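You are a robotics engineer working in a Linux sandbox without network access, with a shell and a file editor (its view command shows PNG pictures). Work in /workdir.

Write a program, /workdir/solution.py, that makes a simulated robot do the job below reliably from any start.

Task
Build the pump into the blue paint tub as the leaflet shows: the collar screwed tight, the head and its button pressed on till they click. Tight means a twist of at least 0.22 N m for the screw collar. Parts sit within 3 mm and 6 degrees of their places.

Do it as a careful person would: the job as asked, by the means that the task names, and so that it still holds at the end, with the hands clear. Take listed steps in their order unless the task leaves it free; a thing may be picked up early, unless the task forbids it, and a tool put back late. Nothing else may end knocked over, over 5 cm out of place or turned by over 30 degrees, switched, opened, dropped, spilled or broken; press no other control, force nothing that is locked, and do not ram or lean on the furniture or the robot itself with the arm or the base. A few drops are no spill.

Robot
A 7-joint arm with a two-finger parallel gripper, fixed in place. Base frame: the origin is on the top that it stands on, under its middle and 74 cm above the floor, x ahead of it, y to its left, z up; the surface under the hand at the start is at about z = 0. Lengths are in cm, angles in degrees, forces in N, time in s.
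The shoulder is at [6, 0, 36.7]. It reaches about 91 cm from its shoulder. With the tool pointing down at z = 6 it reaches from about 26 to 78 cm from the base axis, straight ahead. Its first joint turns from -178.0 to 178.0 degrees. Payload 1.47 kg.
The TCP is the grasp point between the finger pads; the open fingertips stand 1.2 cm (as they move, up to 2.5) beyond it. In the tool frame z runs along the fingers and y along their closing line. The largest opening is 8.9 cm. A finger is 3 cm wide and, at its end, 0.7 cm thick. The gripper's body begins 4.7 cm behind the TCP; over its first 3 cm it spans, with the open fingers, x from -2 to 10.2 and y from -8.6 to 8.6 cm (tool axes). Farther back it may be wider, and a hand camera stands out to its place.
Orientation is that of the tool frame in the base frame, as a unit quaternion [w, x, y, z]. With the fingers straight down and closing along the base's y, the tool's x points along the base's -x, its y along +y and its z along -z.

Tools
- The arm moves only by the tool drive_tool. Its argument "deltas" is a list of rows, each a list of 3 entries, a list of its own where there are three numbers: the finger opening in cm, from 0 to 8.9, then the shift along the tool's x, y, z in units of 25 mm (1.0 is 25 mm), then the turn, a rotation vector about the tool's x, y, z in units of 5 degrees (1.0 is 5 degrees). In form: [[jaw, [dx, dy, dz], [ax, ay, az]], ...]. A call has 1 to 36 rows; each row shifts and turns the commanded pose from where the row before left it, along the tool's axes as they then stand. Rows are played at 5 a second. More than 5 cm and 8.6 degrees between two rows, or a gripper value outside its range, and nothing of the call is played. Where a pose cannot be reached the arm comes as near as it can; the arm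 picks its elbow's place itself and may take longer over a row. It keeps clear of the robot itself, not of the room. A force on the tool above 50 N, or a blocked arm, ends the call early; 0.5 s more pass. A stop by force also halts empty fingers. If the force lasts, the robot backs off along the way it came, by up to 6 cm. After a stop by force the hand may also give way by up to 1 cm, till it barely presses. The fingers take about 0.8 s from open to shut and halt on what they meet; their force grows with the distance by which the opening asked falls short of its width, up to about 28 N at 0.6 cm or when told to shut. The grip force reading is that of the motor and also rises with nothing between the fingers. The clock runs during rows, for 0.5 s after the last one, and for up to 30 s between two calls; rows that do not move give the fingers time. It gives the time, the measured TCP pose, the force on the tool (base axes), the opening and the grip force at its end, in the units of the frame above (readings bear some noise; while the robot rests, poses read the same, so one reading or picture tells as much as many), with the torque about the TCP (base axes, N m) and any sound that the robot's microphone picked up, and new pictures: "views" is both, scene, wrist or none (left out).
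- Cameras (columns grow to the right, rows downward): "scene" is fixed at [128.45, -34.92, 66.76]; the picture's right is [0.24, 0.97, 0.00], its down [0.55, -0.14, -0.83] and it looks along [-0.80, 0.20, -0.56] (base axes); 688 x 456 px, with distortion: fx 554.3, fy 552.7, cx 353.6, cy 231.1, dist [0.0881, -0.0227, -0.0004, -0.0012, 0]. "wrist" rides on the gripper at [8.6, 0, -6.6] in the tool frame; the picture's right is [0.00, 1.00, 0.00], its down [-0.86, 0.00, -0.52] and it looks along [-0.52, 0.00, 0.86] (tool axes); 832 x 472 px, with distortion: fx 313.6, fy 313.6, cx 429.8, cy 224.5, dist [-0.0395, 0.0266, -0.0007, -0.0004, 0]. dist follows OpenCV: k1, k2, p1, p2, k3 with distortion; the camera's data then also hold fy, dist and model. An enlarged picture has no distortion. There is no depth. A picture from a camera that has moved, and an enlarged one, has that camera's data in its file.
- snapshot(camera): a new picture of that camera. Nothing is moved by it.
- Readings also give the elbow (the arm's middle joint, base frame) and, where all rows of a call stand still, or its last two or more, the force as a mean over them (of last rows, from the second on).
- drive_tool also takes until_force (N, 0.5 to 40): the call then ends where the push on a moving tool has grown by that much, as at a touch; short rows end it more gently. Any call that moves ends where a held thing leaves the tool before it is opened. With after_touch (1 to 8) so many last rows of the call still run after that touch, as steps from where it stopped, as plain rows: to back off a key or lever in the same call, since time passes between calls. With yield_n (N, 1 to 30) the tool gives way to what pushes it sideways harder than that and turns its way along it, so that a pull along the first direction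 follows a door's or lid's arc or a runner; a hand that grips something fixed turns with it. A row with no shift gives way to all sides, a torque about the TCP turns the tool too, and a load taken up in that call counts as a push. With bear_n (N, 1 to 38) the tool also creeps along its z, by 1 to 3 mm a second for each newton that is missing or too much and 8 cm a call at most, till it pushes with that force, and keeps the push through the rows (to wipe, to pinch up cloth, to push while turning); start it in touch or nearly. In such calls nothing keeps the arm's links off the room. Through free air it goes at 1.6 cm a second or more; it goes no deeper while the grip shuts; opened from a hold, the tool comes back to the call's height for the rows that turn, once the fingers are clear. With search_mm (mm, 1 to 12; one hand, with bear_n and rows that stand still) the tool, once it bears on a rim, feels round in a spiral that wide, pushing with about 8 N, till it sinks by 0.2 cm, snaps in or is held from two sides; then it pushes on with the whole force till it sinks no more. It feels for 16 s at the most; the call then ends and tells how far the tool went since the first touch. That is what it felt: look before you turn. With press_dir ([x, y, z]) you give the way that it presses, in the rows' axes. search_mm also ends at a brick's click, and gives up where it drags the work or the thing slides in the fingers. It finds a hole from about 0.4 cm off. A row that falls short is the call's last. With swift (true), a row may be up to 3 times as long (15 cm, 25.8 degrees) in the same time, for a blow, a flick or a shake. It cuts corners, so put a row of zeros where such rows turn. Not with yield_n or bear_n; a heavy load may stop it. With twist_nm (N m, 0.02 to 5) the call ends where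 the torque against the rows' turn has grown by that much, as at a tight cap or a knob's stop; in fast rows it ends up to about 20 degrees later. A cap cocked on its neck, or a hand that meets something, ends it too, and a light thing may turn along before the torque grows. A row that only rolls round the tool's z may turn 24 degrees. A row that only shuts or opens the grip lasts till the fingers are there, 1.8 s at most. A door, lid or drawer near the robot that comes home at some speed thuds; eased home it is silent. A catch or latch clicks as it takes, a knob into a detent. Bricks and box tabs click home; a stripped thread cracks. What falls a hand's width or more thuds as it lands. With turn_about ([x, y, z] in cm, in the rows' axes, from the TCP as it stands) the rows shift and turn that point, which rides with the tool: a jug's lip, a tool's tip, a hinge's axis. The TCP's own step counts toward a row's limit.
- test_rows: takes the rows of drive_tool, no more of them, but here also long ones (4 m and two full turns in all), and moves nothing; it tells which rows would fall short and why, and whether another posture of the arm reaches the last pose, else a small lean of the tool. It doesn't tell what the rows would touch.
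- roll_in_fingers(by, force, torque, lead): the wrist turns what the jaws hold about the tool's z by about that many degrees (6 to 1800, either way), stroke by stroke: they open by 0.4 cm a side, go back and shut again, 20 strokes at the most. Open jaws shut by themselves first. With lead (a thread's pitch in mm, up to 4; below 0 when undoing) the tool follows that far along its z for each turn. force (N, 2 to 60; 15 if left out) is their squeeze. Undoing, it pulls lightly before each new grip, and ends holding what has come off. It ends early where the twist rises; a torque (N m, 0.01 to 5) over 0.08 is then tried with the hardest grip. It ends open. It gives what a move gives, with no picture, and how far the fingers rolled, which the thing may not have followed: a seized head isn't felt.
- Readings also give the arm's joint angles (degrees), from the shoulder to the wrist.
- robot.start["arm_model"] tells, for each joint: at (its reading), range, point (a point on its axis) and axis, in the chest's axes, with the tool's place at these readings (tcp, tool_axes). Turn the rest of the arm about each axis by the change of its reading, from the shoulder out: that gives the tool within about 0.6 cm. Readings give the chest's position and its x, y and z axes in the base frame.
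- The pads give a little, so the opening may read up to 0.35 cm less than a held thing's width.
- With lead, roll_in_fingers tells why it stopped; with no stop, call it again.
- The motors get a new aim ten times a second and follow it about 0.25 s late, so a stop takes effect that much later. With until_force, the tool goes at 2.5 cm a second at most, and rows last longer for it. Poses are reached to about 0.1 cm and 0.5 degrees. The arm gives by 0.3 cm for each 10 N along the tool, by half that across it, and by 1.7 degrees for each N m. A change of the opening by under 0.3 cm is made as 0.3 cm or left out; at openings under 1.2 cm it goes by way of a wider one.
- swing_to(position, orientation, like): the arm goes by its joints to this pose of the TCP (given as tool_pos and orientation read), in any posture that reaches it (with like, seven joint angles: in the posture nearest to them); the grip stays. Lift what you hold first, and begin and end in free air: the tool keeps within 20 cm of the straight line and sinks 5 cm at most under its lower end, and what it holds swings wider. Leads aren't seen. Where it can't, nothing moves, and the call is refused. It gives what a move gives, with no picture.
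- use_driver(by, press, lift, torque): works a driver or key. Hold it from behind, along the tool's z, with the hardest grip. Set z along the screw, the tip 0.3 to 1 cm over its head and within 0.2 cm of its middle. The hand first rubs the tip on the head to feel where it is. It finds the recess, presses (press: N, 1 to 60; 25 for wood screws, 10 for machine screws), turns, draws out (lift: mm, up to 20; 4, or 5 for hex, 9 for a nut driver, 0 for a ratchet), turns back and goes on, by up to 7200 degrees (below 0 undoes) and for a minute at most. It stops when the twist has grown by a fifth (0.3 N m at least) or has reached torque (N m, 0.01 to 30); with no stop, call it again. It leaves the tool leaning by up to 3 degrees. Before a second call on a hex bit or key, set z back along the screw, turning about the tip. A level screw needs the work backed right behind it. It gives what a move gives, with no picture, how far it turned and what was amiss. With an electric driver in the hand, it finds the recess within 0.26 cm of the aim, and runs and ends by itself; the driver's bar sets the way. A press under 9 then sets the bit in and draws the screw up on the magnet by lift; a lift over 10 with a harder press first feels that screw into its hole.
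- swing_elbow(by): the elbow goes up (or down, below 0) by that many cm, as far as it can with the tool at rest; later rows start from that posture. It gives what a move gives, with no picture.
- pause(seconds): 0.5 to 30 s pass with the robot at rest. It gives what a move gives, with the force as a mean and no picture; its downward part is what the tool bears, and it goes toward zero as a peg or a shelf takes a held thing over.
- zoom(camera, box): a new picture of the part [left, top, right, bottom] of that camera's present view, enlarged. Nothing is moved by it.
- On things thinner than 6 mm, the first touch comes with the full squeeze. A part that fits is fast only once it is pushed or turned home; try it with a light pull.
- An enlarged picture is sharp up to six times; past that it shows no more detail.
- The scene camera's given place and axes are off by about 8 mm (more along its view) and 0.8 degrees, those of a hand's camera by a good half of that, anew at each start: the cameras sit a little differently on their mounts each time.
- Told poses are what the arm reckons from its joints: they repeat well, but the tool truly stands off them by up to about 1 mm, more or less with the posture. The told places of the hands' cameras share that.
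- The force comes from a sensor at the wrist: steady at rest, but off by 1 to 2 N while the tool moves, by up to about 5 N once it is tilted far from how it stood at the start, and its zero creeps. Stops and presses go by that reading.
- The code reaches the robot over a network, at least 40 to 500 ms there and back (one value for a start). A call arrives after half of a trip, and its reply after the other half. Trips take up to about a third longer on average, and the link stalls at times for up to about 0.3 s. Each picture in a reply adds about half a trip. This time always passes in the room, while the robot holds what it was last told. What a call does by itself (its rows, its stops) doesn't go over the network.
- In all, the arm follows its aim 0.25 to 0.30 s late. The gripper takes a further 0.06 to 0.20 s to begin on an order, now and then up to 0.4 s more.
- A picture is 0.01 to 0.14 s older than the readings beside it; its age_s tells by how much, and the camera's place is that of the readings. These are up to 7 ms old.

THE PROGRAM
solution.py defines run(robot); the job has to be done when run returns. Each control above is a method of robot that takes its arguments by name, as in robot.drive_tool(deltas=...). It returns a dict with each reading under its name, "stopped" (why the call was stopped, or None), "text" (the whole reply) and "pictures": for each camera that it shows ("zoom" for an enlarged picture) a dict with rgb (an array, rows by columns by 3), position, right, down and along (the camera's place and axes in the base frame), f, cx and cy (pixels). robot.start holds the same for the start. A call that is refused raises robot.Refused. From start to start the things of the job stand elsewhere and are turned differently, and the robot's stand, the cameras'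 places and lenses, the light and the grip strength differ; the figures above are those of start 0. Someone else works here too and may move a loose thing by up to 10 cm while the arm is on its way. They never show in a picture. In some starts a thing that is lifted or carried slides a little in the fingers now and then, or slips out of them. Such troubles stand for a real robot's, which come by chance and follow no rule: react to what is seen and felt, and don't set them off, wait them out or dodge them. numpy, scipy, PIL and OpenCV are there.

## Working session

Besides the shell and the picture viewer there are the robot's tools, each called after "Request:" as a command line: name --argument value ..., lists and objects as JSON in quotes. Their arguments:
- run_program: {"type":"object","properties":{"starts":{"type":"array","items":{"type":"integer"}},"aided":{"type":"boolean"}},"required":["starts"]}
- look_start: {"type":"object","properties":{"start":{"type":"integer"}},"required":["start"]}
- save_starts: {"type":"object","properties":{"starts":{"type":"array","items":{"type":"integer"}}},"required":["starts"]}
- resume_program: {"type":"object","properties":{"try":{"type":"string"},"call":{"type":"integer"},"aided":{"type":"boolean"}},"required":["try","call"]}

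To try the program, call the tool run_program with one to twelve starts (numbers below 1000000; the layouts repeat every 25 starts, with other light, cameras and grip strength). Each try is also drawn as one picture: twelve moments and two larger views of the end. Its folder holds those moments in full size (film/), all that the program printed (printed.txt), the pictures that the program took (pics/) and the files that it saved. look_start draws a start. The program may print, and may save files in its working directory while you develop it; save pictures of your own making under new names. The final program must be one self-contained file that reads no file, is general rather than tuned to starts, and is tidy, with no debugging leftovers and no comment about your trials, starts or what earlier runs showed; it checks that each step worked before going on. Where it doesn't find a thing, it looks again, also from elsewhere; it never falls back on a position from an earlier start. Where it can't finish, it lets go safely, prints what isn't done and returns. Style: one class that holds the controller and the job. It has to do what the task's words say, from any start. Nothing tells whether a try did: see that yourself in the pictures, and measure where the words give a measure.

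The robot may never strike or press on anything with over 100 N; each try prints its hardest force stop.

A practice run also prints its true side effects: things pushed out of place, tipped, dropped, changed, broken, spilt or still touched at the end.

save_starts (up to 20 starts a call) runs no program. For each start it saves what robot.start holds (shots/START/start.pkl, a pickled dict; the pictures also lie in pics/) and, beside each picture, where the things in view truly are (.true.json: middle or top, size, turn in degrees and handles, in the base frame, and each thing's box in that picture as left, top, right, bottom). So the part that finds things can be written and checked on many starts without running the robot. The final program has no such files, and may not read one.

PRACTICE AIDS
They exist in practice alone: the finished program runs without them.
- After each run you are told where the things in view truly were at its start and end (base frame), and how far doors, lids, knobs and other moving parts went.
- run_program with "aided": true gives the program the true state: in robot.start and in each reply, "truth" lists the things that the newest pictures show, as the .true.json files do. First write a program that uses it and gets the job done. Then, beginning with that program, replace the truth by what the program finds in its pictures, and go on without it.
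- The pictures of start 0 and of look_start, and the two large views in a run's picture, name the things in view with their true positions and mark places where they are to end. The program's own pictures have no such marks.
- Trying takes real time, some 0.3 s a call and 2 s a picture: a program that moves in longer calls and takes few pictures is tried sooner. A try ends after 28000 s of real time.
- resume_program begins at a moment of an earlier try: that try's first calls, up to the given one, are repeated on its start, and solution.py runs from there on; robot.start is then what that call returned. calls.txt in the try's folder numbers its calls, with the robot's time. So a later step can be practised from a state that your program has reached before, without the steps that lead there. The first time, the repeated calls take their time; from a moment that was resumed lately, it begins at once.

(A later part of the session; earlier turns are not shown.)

```bash
cd /workdir/dev; cat p5_see.py
```

```text
    # Shapes

    @staticmethod
    def distance(shape, points):
        """The distance of points (in the shape's frame) from the shape; below 0 inside it."""
        least = np.inf
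        for piece in shape:
            local = (points - piece["frame"][:3, 3]) @ piece["frame"][:3, :3]
            if "profile" in piece:
                cell = np.stack([local[..., 2] + 1, np.hypot(local[..., 0], local[..., 1])], -1) / GRAIN
                nearest = np.clip(cell + 0.5, 0, np.array(piece["depth"].shape) - 1).astype(int)
                beyond = np.maximum(np.linalg.norm(cell - nearest, axis=-1) - 1, 0)
                gap = piece["depth"][nearest[..., 0], nearest[..., 1]] + 0.9 * GRAIN * beyond
            else:
                across = (local[..., 1:] @ piece["normals"].T - (piece["section"] * piece["normals"]).sum(1)).max(-1)
                along = abs(local[..., 0]) - piece["half"]
                gap = np.where((across > 0) & (along > 0), np.hypot(across, along), np.maximum(across, along))
            least = np.minimum(least, gap)
        return least

    @staticmethod
    def placed(shape, frame):
        return [dict(piece, frame=frame @ piece["frame"]) for piece in shape]

    @staticmethod
    def skin(piece, count=24):
        """Rings of points round a piece, one ring for each corner of its outline (prisms: one ring in all)."""
        if "profile" in piece:
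            angle = np.linspace(0, 2 * np.pi, count, endpoint=False)
            radius, height = piece["profile"].T[:, :, None]
            rings = np.stack([radius * np.cos(angle), radius * np.sin(angle), height + 0 * angle], -1)
        else:
            rings = np.array([[(x, y, z) for y, z in piece["section"]] for x in (-piece["half"], piece["half"])])
        return moved(piece["frame"], rings)

    def middle(self, shape):
        """The centre and the radius of a ball round the shape."""
        points = np.vstack([self.skin(piece, 8).reshape(-1, 3) for piece in shape])
        centre = (points.min(0) + points.max(0)) / 2
        return centre, np.linalg.norm(points - centre, axis=1).max()

    def centre_of(self, name, frame=None):
        return moved(self.things[name] if frame is None else frame, self.middle(SHAPES[name])[0])[0]

    def top_of(self, name):
        return self.skin(SHAPES[name][0])[..., 2].max()

    def outline(self, shape, eye, screens=()):
        """Points on the edges of a placed shape that an eye sees past the screens, and the edges' directions."""
        points, ways = [], []

        def line(frame, start, end, gap):
            count = int(np.clip(np.linalg.norm(end - start) / gap, 2, 40))
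            points.append(moved(frame, start + np.outer((np.arange(count) + 0.5) / count, end - start)))
            ways.append(np.tile(frame[:3, :3] @ unit(end - start), (count, 1)))

        def circle(frame, radius, height):
            angle = np.linspace(0, 2 * np.pi, int(np.clip(30 * radius, 24, 90)), endpoint=False)
            points.append(moved(frame, level_ring(angle) * radius + UP * height))
            ways.append(level_ring(angle + np.pi / 2) @ frame[:3, :3].T)

        def level_ring(angle):
            return np.stack([np.cos(angle), np.sin(angle), 0 * angle], -1)

        for piece in shape:
            frame = piece["frame"]
            if "section" in piece:
                left, right = self.skin(dict(piece, frame=pose()))
                for k in range(len(left)):
                    for start, end in ((left[k], right[k]), (left[k], left[k - 1]), (right[k], right[k - 1])):
                        if np.linalg.norm(end - start) > 1:
                            line(frame, start, end, 0.6)
            elif piece["profile"] is SHAPES["ball"][0]["profile"]:
                centre = moved(frame, 0.65 * UP)[0]
                circle(self.pointing(centre, eye - centre), 0.65, 0.02)
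            else:
                x, y, z = (eye - frame[:3, 3]) @ frame[:3, :3]
                profile = piece["profile"]
                for k, (radius, height) in enumerate(profile):
                    if radius > 0 and k not in piece["smooth"]:
                        circle(frame, radius, height)
                    out, rise = profile[min(k + 1, len(profile) - 1)] - profile[k]
                    grazing = (rise * radius + out * (z - height)) / (rise * np.hypot(x, y) + 1e-9)
                    if rise > 0.2 and abs(grazing) < 1:
                        for way in level_ring(np.arctan2(y, x) + np.array([1, -1]) * np.arccos(grazing)):
                            line(frame, way * radius + UP * height, way * (radius + out) + UP * (height + rise), 0.2)
        points, ways = np.vstack(points), np.vstack(ways)
        rays = unit(eye - points)[:, None]
        near = points[:, None] + rays * np.r_[0.08:1:0.08, 1:4:0.2, 4:16:0.6][:, None]
        seen = self.distance(shape, near).min(1) > -0.03
        seen &= ~self.blocked(screens, points, eye)
        return points[seen], ways[seen]

    def blocked(self, screens, points, eyes):
        """Which of the lines of sight from points to eyes pass through one of the screens."""
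        points, eyes = np.broadcast_arrays(points, eyes)
        length = 0.93 * np.linalg.norm(eyes - points, axis=1)
        ways, hidden = unit(eyes - points), np.zeros(len(points), bool)
        for piece in screens:
            frame = piece["frame"]
            if "profile" in piece:
                size = piece["profile"].max(0) * [1, 0.5]
                offset = moved(frame, size[1] * UP) - points
                near = np.linalg.norm(np.cross(offset, ways), axis=1) < np.hypot(*size)
                steps = (offset * ways).sum(1)[near, None] + np.linspace(-1, 1, 40) * np.hypot(*size)
                along = points[near, None] + ways[near, None] * steps.clip(0.08, length[near, None])[..., None]
                hidden[near] |= self.distance([piece], along).min(1) < -0.03
            else:
                normals = np.vstack([np.insert(piece["normals"], 0, 0, 1), [[1, 0, 0], [-1, 0, 0]]]) @ frame[:3, :3].T
                limits = np.r_[(piece["section"] * piece["normals"]).sum(1), piece["half"], piece["half"]] - 0.03
                rates = ways @ normals.T + 1e-9
                cuts = (limits - (points - frame[:3, 3]) @ normals.T) / rates
                entry = np.where(rates < 0, cuts, 0.08).max(1)
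                hidden |= entry < np.where(rates > 0, cuts, length[:, None]).min(1)
        return hidden

    @staticmethod
    def pointing(origin, axis):
        """A frame with its z along the axis and its x level."""
        axis = unit(axis)
        side = unit(np.cross(UP, axis)) if abs(axis[2]) < 0.99999 else np.array([1.0, 0, 0])
        frame = pose(origin)
        frame[:3, :3] = np.stack([side, np.cross(axis, side), axis], 1)
        return frame

    # Pictures

    def view_of(self, camera, picture):
        left, _, right = np.linalg.svd(np.array([picture["right"], picture["down"], picture["along"]]).T)
        told = pose(picture["position"])
        told[:3, :3] = left @ right
        smooth = cv2.GaussianBlur(np.asarray(picture["rgb"], np.float32), (0, 0), 0.9)
        return dict(camera=camera, told=told, f=picture["f"], centre=np.array([picture["cx"], picture["cy"]]),
                    rgb=smooth, tone=np.sqrt(smooth + 8) * 24, hand=[])

    def lens(self, view):
        return view["told"] @ self.mounts[view["camera"]]

    def project(self, view, points):
        lens = self.lens(view)
        local = (points - lens[:3, 3]) @ lens[:3, :3]
        return local[..., :2] / np.maximum(local[..., 2:], 0.5) * view["f"] + view["centre"]

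    def cast(self, view, pixels, height):
        """Where the rays through pixels meet the level plane at a height."""
        lens = self.lens(view)
        flat = (np.asarray(pixels, float) - view["centre"]) / view["f"]
        rays = flat @ lens[:3, :2].T + lens[:3, 2]
        return lens[:3, 3] + rays * (height - lens[2, 3]) / np.minimum(rays[..., 2:], -1e-3)

    def scale(self, view, point):
        """Pixels to the cm at a point."""
        lens = self.lens(view)
        return view["f"] / max((point - lens[:3, 3]) @ lens[:3, 2], 0.5)

    @staticmethod
    def sample(image, pixels):
        pixels = np.asarray(pixels, np.float32)
        return cv2.remap(image, pixels[..., 0], pixels[..., 1], cv2.INTER_LINEAR, borderMode=cv2.BORDER_REPLICATE)

    @staticmethod
    def within(view, pixels, border=3):
        return np.all((pixels > border) & (pixels < np.array(view["rgb"].shape[1::-1]) - 1 - border), -1)

    def silhouette(self, view, shape, size=None, origin=(0, 0)):
        """The pixels that a placed shape covers."""
        mask = np.zeros(size or view["rgb"].shape[:2], np.uint8)
        lens = self.lens(view)
        for piece in shape:
            rings = self.skin(piece)
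            for pair in zip(rings, rings[1:]):
                points = np.vstack(pair)
                depth = (points - lens[:3, 3]) @ lens[:3, 2] - 1
                ahead, behind = points[depth > 0], points[depth <= 0]
                if len(ahead) and len(behind):
                    share = depth[depth > 0, None] / (depth[depth > 0, None] - depth[depth <= 0])
                    cuts = ahead[:, None] + (behind - ahead[:, None]) * share[..., None]
                    ahead = np.vstack([ahead, cuts.reshape(-1, 3)])
                if len(ahead):
                    corners = np.round((self.project(view, ahead) - origin) * 8).astype(np.int32)
                    cv2.fillConvexPoly(mask, cv2.convexHull(corners), 1, shift=3)
        return mask > 0

    def edge_points(self, view, shape, screens):
        """The shape's edge points in a picture: in space, in pixels, and their normals in pixels."""
        points, ways = self.outline(shape, self.lens(view)[:3, 3], [*screens, *view["hand"]])
        pixels = self.project(view, points)
        along = unit(self.project(view, points + 0.01 * ways) - pixels)
        keep = self.within(view, pixels)
        return points[keep], pixels[keep], along[keep, ::-1] * [1, -1]

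    def nearest_edges(self, view, pixels, normals, reach):
        """How far along each normal the picture has an edge, and how plain that edge is (0 to 1)."""
        steps = np.arange(-reach - 1.5, reach + 1.51, 0.5)
        line = pixels[:, None] + normals[:, None] * steps[:, None]
        side = normals[:, None, ::-1] * [1.5, -1.5]
        tones = sum(self.sample(view["tone"], line + k * side) for k in (-1, 0, 1)) / 3
        slope, steps = np.linalg.norm(tones[:, 2:] - tones[:, :-2], axis=2), steps[2:-2]
        before, here, after = slope[:, :-2], slope[:, 1:-1], slope[:, 2:]
        merit = np.sqrt(here) * ((here >= before) & (here >= after)) * np.exp(-0.6 * (steps / reach) ** 2)
        best = np.arange(len(pixels)), merit.argmax(1)
        bend = np.minimum(before[best] - 2 * here[best] + after[best], -1e-6)
        offset = steps[best[1]] + np.clip(0.25 * (before[best] - after[best]) / bend, -0.5, 0.5)
        return offset, np.clip((here[best] - 2.5) / 5, 0, 1) * (merit[best] > 0)

    def best_shift(self, view, pixels, normals, reach):
        """The shift (pixels) that lays the edge points best on the picture's edges."""
        step = max(1.0, reach / 14)
        tone = cv2.GaussianBlur(view["tone"], (0, 0), 0.6 * step)
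        slopes = [cv2.Sobel(tone, cv2.CV_32F, *order) * step / 8 for order in ((1, 0), (0, 1))]
        span = np.arange(-np.ceil(reach / step), np.ceil(reach / step) + 1) * step
        shifts = np.array([s for s in itertools.product(span, span) if np.hypot(*s) <= reach + step])
        thin = slice(None, None, len(pixels) // 200 + 1)
        spots = pixels[thin, None] + shifts
        across = sum(self.sample(slope, spots) * normals[thin, k, None, None] for k, slope in enumerate(slopes))
        return shifts[np.tanh(np.linalg.norm(across, axis=2) / 14).mean(0).argmax()]

    def fit(self, shape, frame, views, play, slack=0.5, screens=(), axes=np.eye(3), mount_play=None):
        """Lays a shape on the edges in the views, from a guess at its pose.

        play tells how far the guess may be off in its three shifts and three turns (along axes), and slack how far
        off it may look in a picture. With mount_play the camera's mount is corrected too.
        """
        own_centre = self.middle(shape)[0]
        weight = 1 / np.r_[play, np.zeros(6) if mount_play is None else mount_play].clip(1e-5) ** 2
        total = np.zeros(12)
        for reach in ([None] if slack else []) + [0.25, 0.15, 0.08, 0.05, 0.04]:
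            centre = moved(frame, own_centre)[0]
            rows, misses, trusts = [], [], []
            for view in views:
                points, pixels, normals = self.edge_points(view, self.placed(shape, frame), screens)
                if len(points) < 8:
                    continue
                lens, scale = self.lens(view), self.scale(view, centre)
                if reach is None:
                    offset, trust = normals @ self.best_shift(view, pixels, normals, slack * scale), np.ones(len(points))
                else:
                    offset, trust = self.nearest_edges(view, pixels, normals, max(2.0, reach * scale))
                local = (points - lens[:3, 3]) @ lens[:3, :3]
                pull = np.c_[normals, -(normals * local[:, :2]).sum(1) / local[:, 2]] * view["f"] / local[:, 2:] / scale
                push = pull @ lens[:3, :3].T
                rows.append(np.c_[push @ axes, np.radians(np.cross(points - centre, push)) @ axes,
                                  -pull, -np.radians(np.cross(local, pull))])
                misses.append(offset / scale)
                trusts.append(trust)
            if not rows:
                break
            rows, misses, trusts = np.vstack(rows), np.concatenate(misses), np.concatenate(trusts)
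            step = np.zeros(12)
            for round_ in range(5):
                width = (reach or 1) * (1 if round_ == 0 else 0.35)
                trust = trusts / (1 + ((misses - rows @ step) / width) ** 2) / (0.04 + (reach or 0.3) / 2) ** 2
                step = np.linalg.solve((rows.T * trust) @ rows + np.diag(weight), rows.T @ (trust * misses) - weight * total)
            total += step
            frame = pose(centre + axes @ step[:3], axes @ step[3:6]) @ pose(-centre) @ frame
            if mount_play is not None:
                self.mounts[views[0]["camera"]] = self.mounts[views[0]["camera"]] @ pose(step[6:9], step[9:])
        return frame

    def support(self, shape, frame, views, screens=()):
        """The share of a shape's edges that the pictures show where it is thought to be."""
        hits = [np.zeros(4)]
        for view in views:
            points, pixels, normals = self.edge_points(view, self.placed(shape, frame), screens)
            if len(points):
                scale = self.scale(view, points.mean(0))
                offset, trust = self.nearest_edges(view, pixels, normals, max(2.0, 0.06 * scale))
                hits.append(trust * (abs(offset) < max(1.0, 0.04 * scale)))
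        return float(np.concatenate(hits).mean())
```

```bash
cd /workdir/dev; cat p5_spot.py; cat log.py build.py ov.py ed.py
```

```text
    # Finding things

    @staticmethod
    def tints(view):
        """Each pixel's colour and lightness against those of the table's wood."""
        if "tints" not in view:
            red, green, blue = np.moveaxis(np.log(view["rgb"] + 6), 2, 0)
            tints = np.stack([red - green - 0.21, blue - green + 0.45, green - np.median(green)], -1)
            for spread in (0.2, 0.1):
                wood = (abs(tints[..., 0]) < 0.6 * spread) & (abs(tints[..., 1]) < spread)
                tints -= np.median(tints[wood], 0) if wood.mean() > 0.03 else 0
            wood &= tints[..., 2] > -0.6
            small = cv2.resize(np.dstack([tints[..., 2] * wood, wood]).astype(np.float32), None, fx=1 / 8, fy=1 / 8,
                               interpolation=cv2.INTER_AREA)
            around = cv2.resize(cv2.GaussianBlur(small, (0, 0), 4), wood.shape[::-1])
            tints[..., 2] -= around[..., 0] / (around[..., 1] + 0.02)
            view["tints"] = tints
        return view["tints"]

    def likeness(self, view, colour):
        if colour not in view:
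            low, high = np.array(COLOURS[colour], np.float32).T
            inside = np.minimum(self.tints(view) - low, high - self.tints(view)).min(-1)
            view[colour] = np.clip(inside / 0.06 + 0.5, 0, 1).astype(np.float32)
        return view[colour]

    def lowest(self, name, frame):
        return min(moved(frame, self.skin(piece).reshape(-1, 3))[:, 2].min() for piece in SHAPES[name])

    def rests(self, name):
        """The poses in which a thing can rest at the origin, but for a turn about the vertical."""
        frames = [pose(turn=(lean, 0, 0)) for lean in LOOKS[name][2]]
        frames = [raised(frame, -self.lowest(name, frame)) for frame in frames]
        return frames + [pose(ON_PEG * UP, (0, 3, 0))] * (name == "head")

    def spot(self, name, view, known):
        """Likely poses of a thing in one picture, as (score, pose), from its colour and its outline."""
        colour, thickness, _ = LOOKS[name]
        shape = SHAPES[name]
        centre, size = self.middle(shape)
        height, width = view["rgb"].shape[:2]
        scale = self.scale(view, self.cast(view, (width / 2, height / 2), centre[2]))
        shrink = min(1.0, max(9 / thickness, 18 / size) / scale)
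        open_ = ~self.silhouette(view, known + view["hand"])
        like = self.likeness(view, colour)
        ground = np.maximum(self.likeness(view, "wood"), self.likeness(view, "green")) * (1 - like)
        layers = np.dstack([like, 1 - 0.5 * ground - 0.5 * (1 - like), like * 0 + 1]) * open_[..., None]
        layers = cv2.resize(layers, None, fx=shrink, fy=shrink, interpolation=cv2.INTER_AREA)
        small = dict(view, f=view["f"] * shrink, centre=(view["centre"] + 0.5) * shrink - 0.5)
        blur = 0.3 * thickness * scale * shrink
        blob = cv2.GaussianBlur(layers[..., 0], (0, 0), blur)
        blob *= cv2.GaussianBlur(layers[..., 2] - layers[..., 1], (0, 0), 3 * blur) + 0.1
        peaks = np.argwhere((blob == cv2.dilate(blob, np.ones((int(4 * blur) | 1,) * 2))) & (blob > 0.12))
        found = []
        for row, column in sorted(peaks, key=lambda peak: -blob[tuple(peak)])[:6]:
            for rest in self.rests(name):
                def trial(yaw, rest=rest, pixel=(column, row)):
                    return *self.match(shape, spin(yaw) @ rest, small, layers, np.array(pixel)), yaw
                if len(shape) == 1 and abs(rest[2, 2]) > 0.999:
                    found.append(trial(0.0)[:2])
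                    continue
                coarse = sorted(map(trial, np.arange(0, 360, 20.0)), key=lambda each: -each[0])
                for best in coarse[:2] if coarse[0][0] > 0.2 else []:
                    for step in (8, 4, 2):
                        pixel = np.round(self.project(small, moved(best[1], centre))[0]).astype(int)
                        best = max((trial(best[2] + k * step, rest, pixel) for k in (-1, 0, 1)), key=lambda each: each[0])
                    found.append(best[:2])
        return sorted((each for each in found if each[0] > 0.25), key=lambda each: -each[0])

    def match(self, shape, frame, view, layers, pixel):
        """Slides a shape's silhouette about a pixel to where its colour fills it and the table surrounds it."""
        centre, size = self.middle(shape)
        centre = moved(frame, centre)[0]
        there = self.cast(view, pixel, centre[2])
        if np.hypot(*there[:2]) > 130:
            return 0.0, frame
        frame = pose(there - centre) @ frame
        half = int(1.25 * size * self.scale(view, there)) + 4
        play = half * 2 // 3
        mask = self.silhouette(view, self.placed(shape, frame), (2 * half + 1,) * 2, pixel - half).astype(np.float32)
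        band = cv2.dilate(mask, np.ones((7, 7))) - cv2.dilate(mask, np.ones((3, 3)))
        shift = np.float32([[1, 0, half + play - pixel[0]], [0, 1, half + play - pixel[1]]])
        like, other, seen = cv2.split(cv2.warpAffine(layers, shift, (2 * (half + play) + 1,) * 2))

        def mean(layer, region, least):
            total, count = (cv2.matchTemplate(image, region, cv2.TM_CCORR) for image in (layer, seen))
            return total / np.maximum(count, least * region.sum() + 1e-6)

        score = mean(like, mask, 0.8) + mean(seen - other, band, 0.6) - 1
        best = np.array(np.unravel_index(score.argmax(), score.shape)[::-1])
        return float(score.max()), pose(self.cast(view, pixel + best - play, centre[2]) - there) @ frame

    def grounded(self, name, frame, view):
        """A guess at the table's height, slid along the line of sight onto a rack's plate if one is under it."""
        centre = moved(frame, self.middle(SHAPES[name])[0])[0]
        way = self.lens(view)[:3, 3] - centre
        shift = way * PLATE / way[2]
        racks = [self.things[rack] for rack in RACKS if rack in self.things]
        if name in STEPS and self.lowest(name, frame) < 1 and any(
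                np.all(abs((centre + shift - rack[:3, 3]) @ rack[:3, :2]) < [3.5, 11.5]) for rack in racks):
            return pose(shift) @ frame
        return frame

    @staticmethod
    def play_of(name, frame):
        """How far a resting thing's first guess may be off, in its three shifts and three turns."""
        if name not in STEPS:
            return [1, 1, 0.02, 0, 0, 0 if name == "tub" else 5]
        standing = lean_of(frame) % 179.9 < 0.2 and name != "head"
        if standing:
            return [1, 1, 0.2 if name == "ball" else 0.04, 0, 0, 0]
        return [1, 1, 0.05 if name == "spring" else 0.3, 3, 3, 8]

    def screens(self, *skip):
        return [piece for name in self.things if name not in (*skip, "wall", "column") for piece in self.shape_of(name)]

    def sees(self, view, point, border=3):
        lens = self.lens(view)
        return self.within(view, self.project(view, point), border) & ((point - lens[:3, 3]) @ lens[:3, 2] > 1)

    def find(self, name, views, hints=()):
        """The likely poses of a thing in some pictures, as (score, pose), best first; hints are poses to try too."""
        known, screens = self.screens(name, *(RACKS if name in STEPS else ())), self.screens(name)
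        guesses = [(score, self.grounded(name, frame, view))
                   for view in views for score, frame in self.spot(name, view, known)[:6]]
        found, tried = [], []
        for score, frame in sorted(guesses + [(0.5, hint) for hint in hints], key=lambda guess: -guess[0]):
            if len(tried) < 8 and all(abs(frame - other).max() > 0.3 for other in tried):
                tried.append(frame)
                showing = [view for view in views if self.sees(view, frame[:3, 3], -30)]
                frame = self.fit(SHAPES[name], frame, showing, self.play_of(name, frame), 0.6, screens)
                found.append((0.5 * score + self.support(SHAPES[name], frame, showing, screens), frame))
        return sorted(found, key=lambda each: -each[0])

    def pin_down(self, name, frame, view, others):
        """Lays a resting part on a close view, with its depth from other views too; gives its pose and support."""
        shape, screens, play = SHAPES[name], self.screens(name), self.play_of(name, frame)
        best = None, -1.0
        for views in ([view], [view, *others], [view, *others]):
            frame = self.fit(shape, frame, views, play, 0.5, screens)
            frame = raised(frame, max(0.0, -0.1 - self.lowest(name, frame)))
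            near = self.fit(shape, frame, [view], np.minimum(play, [0.2, 0.2, 0.02, 0.3, 0.3, 1]), 0.2, screens)
            shown = self.support(shape, near, [view], screens)
            if shown > best[1] - 0.08:
                best = near, shown
        return best

    def find_leaflet(self, views, guess, spans):
        """Lays the leaflet's border and its blue prints on the pictures, in ever finer steps; gives score and pose."""
        def face(across, up):
            return np.stack(np.broadcast_arrays(across, -9.65 + 0.498 * up, 0.3 + 0.867 * up), -1).reshape(-1, 3)

        def border(out):
            return np.vstack([face(np.linspace(-19, 19, 8), np.array([[-out], [30.2 + out]])),
                              face(np.array([[-21 - out], [21 + out]]), np.linspace(2, 28, 6))])

        frames, prints = guess[None], face(np.array([-15.1, 5.2, 13.4, 16.8]), np.array([23.5, 3.5, 4.8, 4.8]))
        for span, step, turn, notch in spans:
            shifts, turns = np.arange(-span, span + 0.01, step), np.arange(-turn, turn + 0.01, notch)
            x, y, yaw = grid(shifts, shifts, turns)
            frames = (frames[:, None] @ pose(np.c_[x, y, 0 * x], np.outer(yaw, UP))).reshape(-1, 4, 4)
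            score = np.zeros(len(frames))
            for view in views:
                eye, blur = self.lens(view)[:3, 3], 0.3 * step * self.scale(view, guess[:3, 3] + 13 * UP)
                facing = ((eye - frames[:, :3, 3]) * (frames[:, :3, :3] @ [0, -0.867, 0.498])).sum(1) > 20
                inset = max(0.3, 0.6 * step)
                for colour, points, weight in (("paper", border(-inset), 1), ("paper", border(inset), -1),
                                               ("blue", prints, 0.7 * (step > 0.9))):
                    layer = cv2.GaussianBlur(self.likeness(view, colour), (0, 0), np.clip(blur, 0.5, 12))
                    pixels = self.project(view, moved(frames, points))
                    columns, rows = np.moveaxis(np.clip(pixels, 0, np.array(layer.shape[::-1]) - 1).astype(int), -1, 0)
                    score += weight * facing * ((layer[rows, columns] - 0.5) * self.within(view, pixels)).mean(1)
            frames, best = frames[np.argsort(-score)[:6]], score.max()
        return best, frames[0]
import sys; sys.path.insert(0,'/workdir/dev')
from ov import *
import pump, traceback, builtins
OUT=None
def say(*a,**k):
    global OUT
    if OUT is None: OUT=open('log.txt','w')
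    builtins.print(*a,**k,file=OUT); OUT.flush()
class Tap:
    def __init__(s,r,b): s.r=r; s.b=b; s.start=r.start; s.Refused=r.Refused
    def __getattr__(s,k):
        f=getattr(s.r,k)
        def g(**kw):
            s.b.before(k,kw)
            try: out=f(**kw)
            except s.r.Refused as e: say('   REFUSED',k,str(e)[:60],s.b.angles.round(),np.round(kw.get('like',0)),np.round(kw.get('position',0))); raise
            s.b.calls+=1; s.b.tr(out)
            if out.get('stopped') and ('until_force' not in kw or 'left' in out['stopped']): say('   STOPPED',k,out['stopped'],out['tool_pos'],out['force'])
            if out.get('heard'): say('   heard',out['heard'],k)
            return out
        return g
class Log(PumpBuilder):
    def __init__(s,robot):
        s.truth={}; s.calls=0; s.n=0; s.t0=time.time(); s.tr(robot.start); super().__init__(Tap(robot,s))
        pickle.dump({k:v for k,v in robot.start.items()},open('start.pkl','wb'))
        def pr(*a): say(s.stamp(),'!!',*a); builtins.print(s.stamp(),*a)
        pump.print=pr
    def before(s,k,kw): pass
    def tr(s,r):
        for t in r.get('truth',[]) or []:
            if t['name'] in NAMES:
                n=NAMES[t['name']]
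                if n in s.truth and n!=getattr(s,'now',None) and n not in getattr(s,'built',[])[1:] and np.linalg.norm(np.subtract(t['centre'],s.truth[n]['centre']))>1: say('   MOVED',n,s.truth[n]['centre'],t['centre'],s.truth[n]['yaw'],t['yaw'],s.calls)
                s.truth[n]=t
    def err(s,n,F):
        if n not in s.truth: return ''
        T=tpose(s.truth[n])
        if n=='head': T=pose(s.truth[n]['centre'],(0,0,s.truth[n]['yaw']-90))@pose(turn=(0,s.truth[n]['tilt'],0))@pose((-3.15,0,-1.8))
        d=s.centre_of(n,F)-s.centre_of(n,T)
        return 'err %s lean %.0f/%.0f'%(d,lean_of(F),s.truth[n]['tilt'])+(' yaw %.1f'%wrapped(heading(F[:3,0])-heading(T[:3,0])) if n not in STEPS and n!='tub' or n=='head' else '')
    def keep(s,tag,views,shapes):
        s.n+=1
        ims=[draw(s,v,shapes) for v in views] if tag!='survey' else []
        for k,im in enumerate(ims): cv2.imwrite('v%03d_%s_%d.jpg'%(s.n,tag,k),im)
        slim=[{k:(v[k] if k!='rgb' else None) for k in('camera','told','f','centre','hand','rgb')}|{'raw':v['raw']} for v in views]
        pickle.dump(dict(views=slim,things=dict(s.things),mounts=dict(s.mounts),truth=dict(s.truth),tool=s.tool,hold=s.hold,held=s.held,built=list(s.built),angles=s.angles,opening=s.opening,label=s.label,width=s.width,calls=s.calls),open('v%03d_%s.pkl'%(s.n,tag),'wb'))
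    def view_of(s,c,p): return dict(super().view_of(c,p),raw=p['rgb'])
    def stamp(s): return '[%d|%.0f|%.0f|v%d]'%(s.calls,s.reading['time_s'],time.time()-s.t0,s.n+1)
    def stack_shape(s): return [p for n in s.built if n not in IN_BORE for p in s.shape_of(n)]
    def report(s,k,*a):
        r=s.reading
        if k in STEPS:
            score,found,close=a; found=sorted(found,key=lambda x:-x[1])
            say(s.stamp(),'locate',k,'%.2f'%score,['%.2f@%.0f'%(x[1],lean_of(x[0])) for x in found],found[0][0][:3,3],s.err(k,found[0][0]))
            s.keep('loc_'+k,[close],[s.placed(SHAPES[k],found[0][0])])
        elif k=='pick':
            n,F,v=a; say(s.stamp(),'pick',n,'sup %.2f'%s.support(SHAPES[n],F,[v],s.screens(n)),'d %.2f'%np.linalg.norm(s.centre_of(n,F)-s.centre_of(n)),s.err(n,F),'tool lean %.0f'%(180-lean_of(s.tool))); s.keep('pick_'+n,[v],[s.placed(SHAPES[n],F)])
        elif k=='stack':
            say('   stack',[v['camera'] for v in a[2]],a[0][:2,3],'%.2f'%a[1],s.err('tub',a[0]@s.things['tub'])[:24])
            if a[1]<.4: s.keep('stack',a[2],[s.placed(s.stack_shape(),a[0])])
        elif k=='held':
            n,F,sh,V=a; u=s.seat_under(n)[0]; d=np.linalg.inv(s.tool)@F
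            say(s.stamp(),'held',n,'sup',['%.2f'%s.support(SHAPES[n],F,[v],s.screens(n)) for v in V],s.err(n,F),'slid',s.centre_of(n,d)-s.centre_of(n,s.hold),turn_between(s.hold,d).round(1),'|',u,s.err(u,s.things[u]))
            s.keep('held_'+n,V,[s.placed(SHAPES[n],F),s.stack_shape()])
        elif k=='entry': say('   entry',a[1][:2],'z %.2f'%s.things[a[0]][2,3],s.felt(),r['stopped'] and 'stop')
        elif k=='lowered': say('   lowered z %.2f want %.2f'%(s.things[a[0]][2,3],a[1]),s.felt(),r['stopped'] and 'stop')
        elif k=='seated':
            n,F,sh,V=a; say(s.stamp(),'seated',n,'%.2f'%sh,F[:3,3]-s.things['tub'][:3,3]*[1,1,0],s.err(n,F)); s.keep('seat_'+n,V,[s.placed(SHAPES[n],F)])
        elif k=='bore': say(s.stamp(),'bore',a[0],'sup %.2f share %.2f'%a[1:3]); s.keep('bore_'+a[0],[a[3]],[])
        elif k=='spout': say(s.stamp(),'spout sup %.2f off %.1f'%a[1:3],s.err('head',a[0])); s.keep('spout',[a[3]],[s.placed(SHAPES['head'],a[0])])
        elif k=='rolled': say('   rolled',r.get('fingers rolled'),r.get('strokes'),(r['stopped'] or '')[:20],r['tool_pos'],s.angles[6])
        elif k=='twist': say('   tw %.2f/%.0f'%a,end='')
        elif k=='press': say(' %.2f/%.0f'%(s.tool[2,3],s.felt()[2]),end='')
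        elif k=='tuned': say(s.stamp(),'tuned',np.round(a[0],2))
        else: say('   ',k,*a)
    def survey(s):
        super().survey(); say(s.stamp(),'survey',len(s.overviews),'views; mounts',*[np.r_[m[:3,3],turn_between(pose(),m)] for m in s.mounts.values()])
        for n in ('tub','leaflet',*RACKS,*STEPS):
            if n not in s.things: say('   ',n,'MISSING')
            elif n in s.truth and (np.linalg.norm(s.centre_of(n)-s.centre_of(n,tpose(s.truth[n])))>.8 or n=='tub'): say('   ',n,s.err(n,s.things[n]))
        s.keep('survey',s.overviews,[])
    def label_heading(s):
        h=super().label_heading(); say(s.stamp(),'label %.1f'%h,'err %.1f'%wrapped(h-s.truth['tub']['yaw']+90) if s.truth else ''); return h
    def build_in(s,n):
        s.now=n; say(s.stamp(),'==',n); s.keep('begin_'+n,[],[]); super().build_in(n)
    def seated(s,n,h):
        ok=super().seated(n,h)
        if not ok: say('   NOT SEATED',h)
        return ok
    def travel_to_best(s,f,a,c):
        try: super().travel_to_best(f,a,c)
        except Setback as e:
            if 'no clear' in str(e):
                say(s.stamp(),'NOWAY finite',np.isfinite(c).sum(),'from',s.angles.round(),sys._getframe(1).f_code.co_name); s.keep('noway',[],[]); pickle.dump((f,a,c),open('v%03d_noway_goals.pkl'%s.n,'wb'))
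            raise
    def plan(s,n):
        t=time.time(); s.keep('plan_'+n,[],[]); p=super().plan(n); say('   plan',n,'direct' if p[3] else 'REGRASP','lean %.0f'%(180-lean_of(p[1])),p[1][:3,3],'%.1fs'%(time.time()-t)); return p
def run(robot,cls=Log):
    b=cls(robot)
    try: left=b.build(); pump.print('DONE' if not left else left)
    except Exception: pump.print(traceback.format_exc())
def resumed(robot,path,cls=Log):
    d=os.path.dirname(path); st=pickle.load(open(d+'/start.pkl','rb'))
    class R:
        start=st; Refused=robot.Refused
        def __getattr__(s,k): return getattr(robot,k)
    b=cls(R()); D=pickle.load(open(path,'rb'))
    for k in('things','mounts','hold','held','built','truth','label','opening','width'): setattr(b,k,D[k])
    b.overviews=state(glob.glob(d+'/v*_survey.pkl')[0])[1]
    b.note(b.robot.pause(seconds=.5)); return b
import glob, os
src=''.join(open(f).read() for f in sorted(glob.glob('/workdir/dev/p[0-9]*_*.py')))
if not os.path.exists('/workdir/dev/pump.py') or open('/workdir/dev/pump.py').read()!=src: open('/workdir/dev/pump.py','w').write(src)
exec(open('/workdir/dev/build.py').read())
from pump import *
from sv import SV
from mont import mont
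import time,pickle,glob,os
np.set_printoptions(precision=2,suppress=True,linewidth=160)
NAMES={'blue paint tub':'tub','pump barrel':'barrel','valve ball':'ball','pump spring':'spring','pump piston':'piston','guide bush':'bush','lock sleeve':'sleeve','screw collar':'collar','pump head':'head','blue button':'button','leaflet':'leaflet','well rack':'well rack','peg rack':'peg rack'}
def tpose(t):
    n=NAMES[t['name']]; c=np.array(t['centre']); h=t['size'][2]
    if n=='head': return pose(c,(0,0,t['yaw']-90))@pose((-3.15,0,-1.6))
    if n=='ball': return pose(c-[0,0,.65])
    return pose(c,(0,0,t['yaw']))@pose(turn=(t['tilt'],0,0))@pose((0,0,-h/2))
def draw(b,v,shapes,k=1,col=(0,255,255)):
    im=np.ascontiguousarray(v['rgb'][:,:,::-1].clip(0,255).astype(np.uint8))
    if k!=1: im=cv2.resize(im,None,fx=k,fy=k,interpolation=cv2.INTER_CUBIC)
    for sh in shapes:
        _,px,_=b.edge_points(v,sh,[])
        for p in px: cv2.circle(im,tuple(np.round(((p+.5)*k-.5)*8).astype(int)),8,col,-1,cv2.LINE_AA,3)
    return im
class Fake:
    def __init__(s,k): s.start=pickle.load(open(f'/workdir/shots/{k}/start.pkl','rb'))
def offline(k):
    b=PumpBuilder(Fake(k)); b.mounts['wrist']=pickle.load(open('/workdir/dev/mounts.pkl','rb'))[k][0]; return b
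def state(path,start=None):
    import re
    k=int(re.search(r'start(\d+)',path).group(1)) if start is None else start
    f=Fake(k if os.path.exists(f'/workdir/shots/{k}') else 0); sp=os.path.dirname(path)+'/start.pkl'
    if os.path.exists(sp): f.start=pickle.load(open(sp,'rb'))
    b=PumpBuilder(f); d=pickle.load(open(path,'rb')); b.things['column']=pose(); d['things'].setdefault('column',pose())
    for key in('things','mounts','hold','held','built','tool','angles','opening','label'):
        if key in d: setattr(b,key,d[key])
    if 'angles' not in d: b.angles=b.postures(b.tool[None])[0][0]
    def revive(v):
        sm=cv2.GaussianBlur(np.asarray(v['raw'],np.float32),(0,0),.9); return dict(v,rgb=sm,tone=np.sqrt(sm+8)*24)
    return b,[revive(v) for v in d['views']],d['truth']
def sub(p,*pairs):
    s=open(p).read()
    for a,b in pairs:
        assert s.count(a)==1,(p,a,s.count(a)); s=s.replace(a,b)
    open(p,'w').write(s)
def cut(p,a,b,new):
    s=open(p).read(); i=s.index(a); j=s.index(b,i) if b else len(s); open(p,'w').write(s[:i]+new+s[j:])
```

```bash
cd /workdir/runs; ls; cat 017_start28/log.txt | cut -c1-220
```

```text
002_start0
003_start15
004_start15
005_start9
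006_start14
007_start9
008_start0
008_start1
008_start2
008_start3
008_start4
008_start5
008_start6
008_start7
008_start8
008_start9
009_start10
009_start11
009_start12
009_start13
009_start14
009_start15
009_start16
009_start17
009_start18
009_start19
010_start14
011_start14
012_start14
013_start14
014_start14
015_start14
016_start0
016_start1
016_start10
016_start5
017_start0
017_start10
017_start27
017_start28
017_start32
017_start34
017_start44
017_start5
[16|24|27|v1] tuned [0.95 0.78 0.94 0.75 0.96]
[43|61|169|v1] survey 6 views; mounts [ 0.36  0.26 -0.32  0.11 -0.12 -0.04] [-0.09  0.36  0.25 -0.44 -0.13  0.02]
    tub err [ 0.06  0.05 -0.03] lean 0/0
    leaflet err [ 2.06 -0.1  -0.05] lean 0/0 yaw 0.0
[43|61|169|v2] == barrel
   stack ['scene'] [-0.01  0.  ] 0.78 err [ 0.05  0.05 -0.03] 
[50|101|211|v3] locate barrel 1.31 ['0.89@84', '0.18@79', '0.13@92'] [17.08 40.04  0.8 ] err [-0.01  0.11  0.01] lean 84/85
   plan barrel direct lean 80 [ 0.    0.76 11.61] 0.4s
[54|108|218|v5] pick barrel sup 0.86 d 0.03 err [-0.03  0.09 -0.  ] lean 85/85 tool lean 4
   stack ['scene'] [-0.01  0.  ] 0.77 err [ 0.05  0.05 -0.03] 
[65|122|268|v6] NOWAY finite 18 from [ 71.  36.   2. 110.  -1.  40.   6.] line_up
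[65|122|268|v7] !! setback: no clear way for the arm
[72|168|323|v7] == barrel
   stack ['scene'] [-0.01  0.  ] 0.78 err [ 0.05  0.05 -0.03] 
[79|181|343|v8] locate barrel 1.29 ['0.83@85'] [ 3.11 43.05  0.84] err [ 0.02  0.13 -0.02] lean 85/85
   plan barrel direct lean 80 [ 0.    0.86 11.61] 0.5s
[84|188|351|v10] pick barrel sup 0.87 d 0.05 err [-0.02  0.11 -0.05] lean 84/85 tool lean 5
   stack ['scene'] [-0.01  0.  ] 0.78 err [ 0.05  0.05 -0.03] 
   stack ['wrist', 'scene'] [-0.06 -0.01] 0.75 err [ 0.    0.04 -0.03] 
[98|209|375|v11] held barrel sup ['0.93', '0.63'] err [-0.01  0.09 -0.02] lean 0/0 slid [-0.07  0.06  0.02] [ 0.  -0.1  0.2] | tub err [ 0.    0.04 -0.03] lean 0/0
   entry [0. 0.] z 14.21 [0. 0. 0.] None
   lowered z 5.45 want 5.49 [-0.1  0.1 -0.4] None
[111|224|397|v12] seated barrel 0.93 [ 0.01 -0.05  1.53] err [-0.01  0.01 -0.02] lean 0/0
[111|224|397|v13] == ball
   stack ['scene'] [ 0.13 -0.01] 0.74 err [ 0.13  0.03 -0.03] 
[118|234|408|v14] locate ball 0.88 ['0.80@0'] [57.72 36.79  0.01] err [ 0.02  0.09 -0.04] lean 0/0
   plan ball direct lean 0 [-0.71 -0.71  2.65] 0.7s
[122|240|413|v16] pick ball sup 0.66 d 0.05 err [-0.    0.05 -0.02] lean 0/0 tool lean 0
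   stack ['scene'] [0.07 0.01] 0.77 err [ 0.07  0.05 -0.03] 
   stack ['wrist', 'scene'] [0.04 0.02] 0.86 err [ 0.04  0.06 -0.03] 
[138|259|430|v17] held ball sup ['0.67', '0.48'] err [-0.05  0.09 -0.06] lean 0/0 slid [-0.15 -0.06  0.12] [ 0. -0.  0.] | barrel err [-0.03  0.07 -0.1 ] lean 0/0
   entry [0. 0.] z 15.45 [-0.3  0.1 -0.4] None
   lowered z 15.45 want 15.41 [-0.3  0.1 -0.4] None
[149|272|440|v18] bore ball sup 0.95 share 0.26
[149|272|440|v19] == spring
   stack ['scene'] [ 0.07 -0.01] 0.81 err [ 0.11  0.05 -0.03] 
[158|283|451|v20] locate spring 0.95 ['0.78@0', '0.68@95', '0.57@90'] [71.02 43.78  0.01] err [0.02 0.08 0.01] lean 0/0
   plan spring direct lean 30 [-0.04 -0.04  4.56] 0.5s
[163|291|458|v22] pick spring sup 0.80 d 0.04 err [0.   0.04 0.  ] lean 0/0 tool lean 30
   stack ['scene'] [ 0.07 -0.01] 0.81 err [ 0.11  0.05 -0.03] 
   stack ['wrist', 'scene'] [ 0.11 -0.  ] 0.67 err [ 0.15  0.06 -0.03] 
[179|311|482|v23] held spring sup ['0.87', '0.65'] err [0.01 0.08 0.01] lean 1/0 slid [-0.02 -0.02 -0.04] [-0.1 -1.3 -0. ] | barrel err [ 0.02  0.05 -0.06] lean 0/0
   entry [0. 0.] z 14.63 [0.4 0.  0. ] None
   lowered z 14.03 want 14.05 [ 0.4 -0.1  0. ] None
[193|328|503|v24] bore spring sup 0.94 share 0.21
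[193|328|503|v25] == piston
   stack ['scene'] [ 0.01 -0.02] 0.71 err [ 0.16  0.03 -0.03] 
[200|335|514|v26] locate piston 1.38 ['0.95@0', '0.53@93', '0.40@91'] [33.37 13.93  0.  ] err [-0.03  0.03 -0.05] lean 0/0
   plan piston direct lean 10 [ 0.06 -0.02  6.73] 0.5s
[204|341|521|v28] pick piston sup 0.97 d 0.02 err [-0.05  0.02 -0.04] lean 0/0 tool lean 10
   stack ['scene'] [ 0.01 -0.02] 0.71 err [ 0.16  0.03 -0.03] 
   stack ['wrist', 'scene'] [ 0.01 -0.01] 0.71 err [ 0.16  0.05 -0.03] 
[222|361|547|v29] held piston sup ['0.72', '0.63'] err [-0.01  0.09 -0.14] lean 1/0 slid [-0.03 -0.11  0.14] [ 0.  -0.9 -0. ] | barrel err [-0.08  0.06 -0.09] lean 0/0
   entry [0. 0.] z 14.60 [-0.5  0.4  0.3] None
   lowered z 12.45 want 12.50 [0.  0.1 0.1] None
[235|375|572|v30] seated piston 0.94 [-0.08 -0.   12.31] err [-0.15  0.17 -0.24] lean 1/0
[235|375|572|v31] == bush
   stack ['scene'] [-0.01 -0.01] 0.70 err [ 0.16  0.03 -0.03] 
[242|382|584|v32] locate bush 1.36 ['0.94@0', '0.42@52', '0.39@47'] [70.39 14.14  0.01] err [-0.01  0.14  0.01] lean 0/0
   plan bush direct lean 0 [-0.43  0.25  3.28] 0.5s
[246|389|591|v34] pick bush sup 0.90 d 0.02 err [-0.    0.12  0.01] lean 0/0 tool lean 0
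   stack ['scene'] [-0.12  0.01] 0.12 err [ 0.05  0.05 -0.03] 
   stack ['wrist'] [ 0.03 -0.01] 0.69 err [ 0.19  0.03 -0.03] 
   stack ['wrist', 'scene'] [-0.02 -0.01] 0.75 err [ 0.17  0.02 -0.03] 
[267|412|626|v36] held bush sup ['0.91', '0.67'] err [-0.02  0.13 -0.11] lean 0/0 slid [-0.06 -0.04  0.07] [-0.3 -0.5 -0. ] | piston err [-0.12  0.15 -0.23] lean 0/0
   entry [0. 0.] z 20.30 [ 0.2 -0.3 -0.3] None
   lowered z 14.80 want 14.80 [ 0.   0.  -0.1] None
[280|428|651|v37] seated bush 0.95 [-0.06 -0.   14.16] err [ 0.01  0.12 -0.04] lean 0/0
[280|428|651|v38] == collar
   stack ['scene'] [-0.02 -0.  ] 0.76 err [ 0.15  0.02 -0.03] 
[287|438|666|v39] locate collar 1.44 ['0.92@0', '0.63@180', '0.28@92'] [42.84 36.76  0.02] err [0.04 0.06 0.02] lean 0/0
   plan collar direct lean 0 [0.   0.   3.01] 0.5s
[291|446|674|v41] pick collar sup 0.90 d 0.03 err [0.06 0.08 0.01] lean 0/0 tool lean 0
   stack ['scene'] [-0.02  0.  ] 0.75 err [ 0.15  0.03 -0.03] 
   stack ['wrist', 'scene'] [-0.01 -0.01] 0.82 err [ 0.16  0.02 -0.03] 
[305|464|699|v42] held collar sup ['0.62', '0.79'] err [-0.12  0.12 -0.11] lean 0/0 slid [-0.19 -0.08  0.14] [-0.4 -0.2 -0. ] | piston err [-0.13  0.14 -0.22] lean 0/0
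   entry [0. 0.] z 20.31 [0.1 0.  0.5] None
   lowered z 14.69 want 14.60 [-0.5  0.   0.3] stop
[318|480|721|v43] seated collar 0.89 [-0.18  0.08 14.51] err [-0.02  0.09 -0.09] lean 0/0
   rolled 120.0 2  [47.83, 21.04, 17.74] 114.0
   rolled 120.0 2  [47.85, 21.09, 17.58] 114.3
   rolled 120.0 2  [47.82, 21.15, 17.44] 114.8
   rolled 120.0 2  [47.84, 21.1, 17.31] 115.1
   rolled 120.0 2  [47.85, 21.05, 17.13] 115.0
   rolled 120.0 2  [47.86, 21.1, 16.99] 114.5
   rolled 120.0 2  [47.85, 21.16, 16.91] 115.4
   STOPPED roll_in_fingers the twist at the wrist rose to the torque asked for [47.89, 21.04, 16.83] [-0.3, 0.2, 0.7]
   rolled 69.0 3 the twist at the wri [47.89, 21.04, 16.83] 74.2
   tw 0.02/1   tw 0.00/4   tw 0.37/9[371|627|976|v44] seated collar 0.88 [-0.12  0.03 13.58] err [ 0.04  0.05 -0.02] lean 0/0
[371|627|976|v45] == sleeve
   stack ['scene'] [0. 0.] 0.64 err [ 0.16  0.02 -0.03] 
[381|639|990|v46] locate sleeve 1.14 ['0.95@0', '0.37@95', '0.34@86'] [62.59 44.   -0.05] err [ 0.09  0.1  -0.05] lean 0/0
   plan sleeve direct lean 10 [0.17 0.62 3.23] 0.7s
[388|654|1002|v48] pick sleeve sup 0.95 d 0.09 err [0.04 0.12 0.02] lean 0/0 tool lean 10
   stack ['scene'] [0.01 0.  ] 0.64 err [ 0.16  0.02 -0.03] 
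   stack ['wrist', 'scene'] [-0.05 -0.02] 0.64 err [ 0.11 -0.   -0.03] 
[407|677|1034|v49] held sleeve sup ['0.94', '0.29'] err [-0.1   0.12 -0.01] lean 0/0 slid [ 0.03 -0.11 -0.  ] [ 0.1  0.  -0. ] | piston err [ 0.03  0.01 -0.12] lean 2/0
   entry [0. 0.] z 20.29 [ 0.   0.4 -0.3] None
   lowered z 16.58 want 16.60 [ 0.   0.3 -0.1] None
[419|691|1063|v50] seated sleeve 0.92 [-0.31  0.26 16.47] err [-0.09  0.15 -0.13] lean 1/0
[419|691|1063|v51] == head
   stack ['scene'] [0.02 0.01] 0.75 err [ 0.13  0.01 -0.03] 
[428|703|1076|v52] label 91.8 err -0.2
[434|711|1089|v52] locate head 1.32 ['0.88@3', '0.29@5', '0.19@91'] [67.12 37.32  3.92] err [-0.05  0.1  -0.05] lean 3/3 yaw 0.2
   plan head direct lean 10 [0.05 0.03 3.65] 0.5s
[438|720|1099|v54] pick head sup 0.88 d 0.01 err [-0.04  0.1  -0.04] lean 3/3 yaw 0.2 tool lean 8
   stack ['scene'] [0.02 0.01] 0.76 err [ 0.13  0.01 -0.03] 
   stack ['wrist', 'scene'] [0.05 0.03] 0.64 err [ 0.16  0.03 -0.03] 
[452|738|1135|v55] held head sup ['0.80', '0.65'] err [-0.02  0.06 -0.01] lean 2/2 yaw -0.1 slid [ 0.01  0.02 -0.07] [-0.7  1.8 -0.4] | piston err [ 0.08  0.04 -0.19] lean 1/0
 24.41/3 24.38/4 24.35/6 24.30/8 24.30/9 24.26/11 23.88/8   entry [0. 0.] z 20.13 [-0.4 -0.6  7.6] None
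 23.87/8 23.87/11 23.86/13 23.84/15 23.83/16 23.80/17 23.77/19 23.76/21 23.75/22 23.73/24 23.72/25 23.68/26 23.65/28 23.63/29   heard snap drive_tool
 23.18/23   lowered z 19.43 want 20.10 [-0.3  0.  23.4] None
[490|784|1399|v56] seated head 0.95 [-0.19  0.11 19.58] err [0.08 0.04 0.01] lean 2/2 yaw 0.2
[492|784|1402|v57] seated head 0.95 [-0.19  0.11 19.58] err [0.07 0.04 0.  ] lean 2/2 yaw 0.2
[492|784|1402|v58] == button
   stack ['scene'] [-0.01 -0.  ] 0.75 err [ 0.16  0.03 -0.03] 
[500|794|1413|v59] locate button 1.31 ['0.86@0', '0.50@180'] [51.04 37.24  0.01] err [ 0.04  0.04 -0.04] lean 0/0
   plan button direct lean 0 [-0.71  0.71  3.28] 0.3s
[504|801|1421|v61] pick button sup 0.96 d 0.04 err [ 0.01  0.01 -0.05] lean 0/0 tool lean 0
   stack ['scene'] [-0.01 -0.  ] 0.75 err [ 0.16  0.03 -0.03] 
   stack ['wrist', 'scene'] [-0.05  0.  ] 0.79 err [ 0.12  0.03 -0.03] 
[522|821|1450|v62] held button sup ['0.80', '0.67'] err [-0.08  0.14 -0.15] lean 0/0 slid [-0.13 -0.02  0.14] [ 0.  -0.1 -0. ] | head err [-0.    0.07 -0.06] lean 3/2 yaw 0.2
   entry [0. 0.] z 22.65 [ 0.  -0.4  0. ] None
   lowered z 22.65 want 22.60 [ 0.  -0.4  0. ] None
[534|834|1472|v63] seated button 0.93 [-0.05  0.18 22.66] err [-0.    0.14 -0.09] lean 2/2
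 26.89/3 26.88/4 26.87/7 26.88/9 26.87/10 26.84/12 26.81/13 26.79/15 26.77/16 26.74/17 26.74/19 26.73/21   heard snap drive_tool
 26.67/23[561|868|1643|v64] seated button 0.82 [-0.19  0.11 22.53] err [ 0.03  0.05 -0.02] lean 0/0
   stack ['scene'] [ 0.01 -0.02] 0.62 err [ 0.13  0.02 -0.03] 
[571|880|1658|v65] label 92.0 err 0.0
[574|884|1666|v65] spout sup 0.78 off 0.3 err [-0.01  0.12 -0.03] lean 2/0 yaw -0.3
[574|884|1666|v66] !! DONE
```

```bash
cd /workdir/runs; for s in 0 5 10 32 34 44; do echo "=== $s"; grep -nE '!!|MOVED|REFUSED|NOWAY|STOPPED|NOT SEATED|REGRASP|spout|DONE|MISSING' 017_start$s/log.txt | grep -v 'twist' | cut -c1-200; done
```

```text
=== 0
120:[556|778|1469|v59] spout sup 0.82 off -0.3 err [ 0.1  -0.08  0.18] lean 1/1 yaw 1.1
121:[556|778|1469|v60] !! DONE
=== 5
124:[547|769|1424|v62] spout sup 0.88 off -0.0 err [-0.03 -0.09  0.14] lean 1/0 yaw 0.0
125:[547|769|1424|v63] !! DONE
=== 10
2:   REFUSED swing_to it found no way there; nothing moved [-90. -54.  -2. 121.   7.  99. -30.] [-90. -59.  -0. 144.   8.  81. -30.] [  9. -24.  45.]
33:[149|254|367|v18] NOWAY finite 0 from [ 64. -18.   2. 120.   5.  63. -15.] look_at
127:[617|987|1864|v64] spout sup 0.88 off -1.0 err [ 0.08 -0.01  0.23] lean 1/0 yaw 1.0
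128:[617|987|1864|v65] !! DONE
=== 32
17:[83|130|245|v10] !! setback: the barrel could not be lined up with the tub
131:   NOT SEATED 22.5
134:   NOT SEATED 22.5
137:   NOT SEATED 22.5
138:[591|818|1434|v68] !! setback: the button is not seen in its place
142:   NOT SEATED 22.5
149:[644|875|1611|v72] spout sup 0.87 off -0.4 err [-0.19 -0.02  0.22] lean 1/0 yaw 0.2
150:[644|875|1611|v73] !! DONE
=== 34
20:[107|199|327|v13] !! setback: the barrel could not be lined up with the tub
142:[651|1130|2019|v74] spout sup 0.89 off 1.1 err [-0.1   0.    0.09] lean 2/1 yaw 0.4
143:[651|1130|2019|v75] !! DONE
=== 44
46:   STOPPED swing_to the held thing left the tool; the commanded pose is now the measured one [55.93, 23.25, 18.98] [1.1, 2.5, 4.5]
47:[186|261|389|v25] !! setback: the arm was stopped on its way (the held thing left the tool; the commanded pose is now the measured one)
51:   NOT SEATED 12.5
54:   NOT SEATED 12.5
57:   NOT SEATED 12.5
106:   STOPPED drive_tool stopped in row 5: the held thing left the tool; the commanded pose is now the measured one [58.4, 19.05, 9.09] [-0.2, 0.2, 0.2]
107:[411|602|939|v53] !! setback: the sleeve slipped in the fingers or out of them
148:[615|846|1561|v73] spout sup 0.82 off 0.4 err [-0.01  0.06  0.11] lean 2/0 yaw -0.6
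149:[615|846|1561|v74] !! DONE
```

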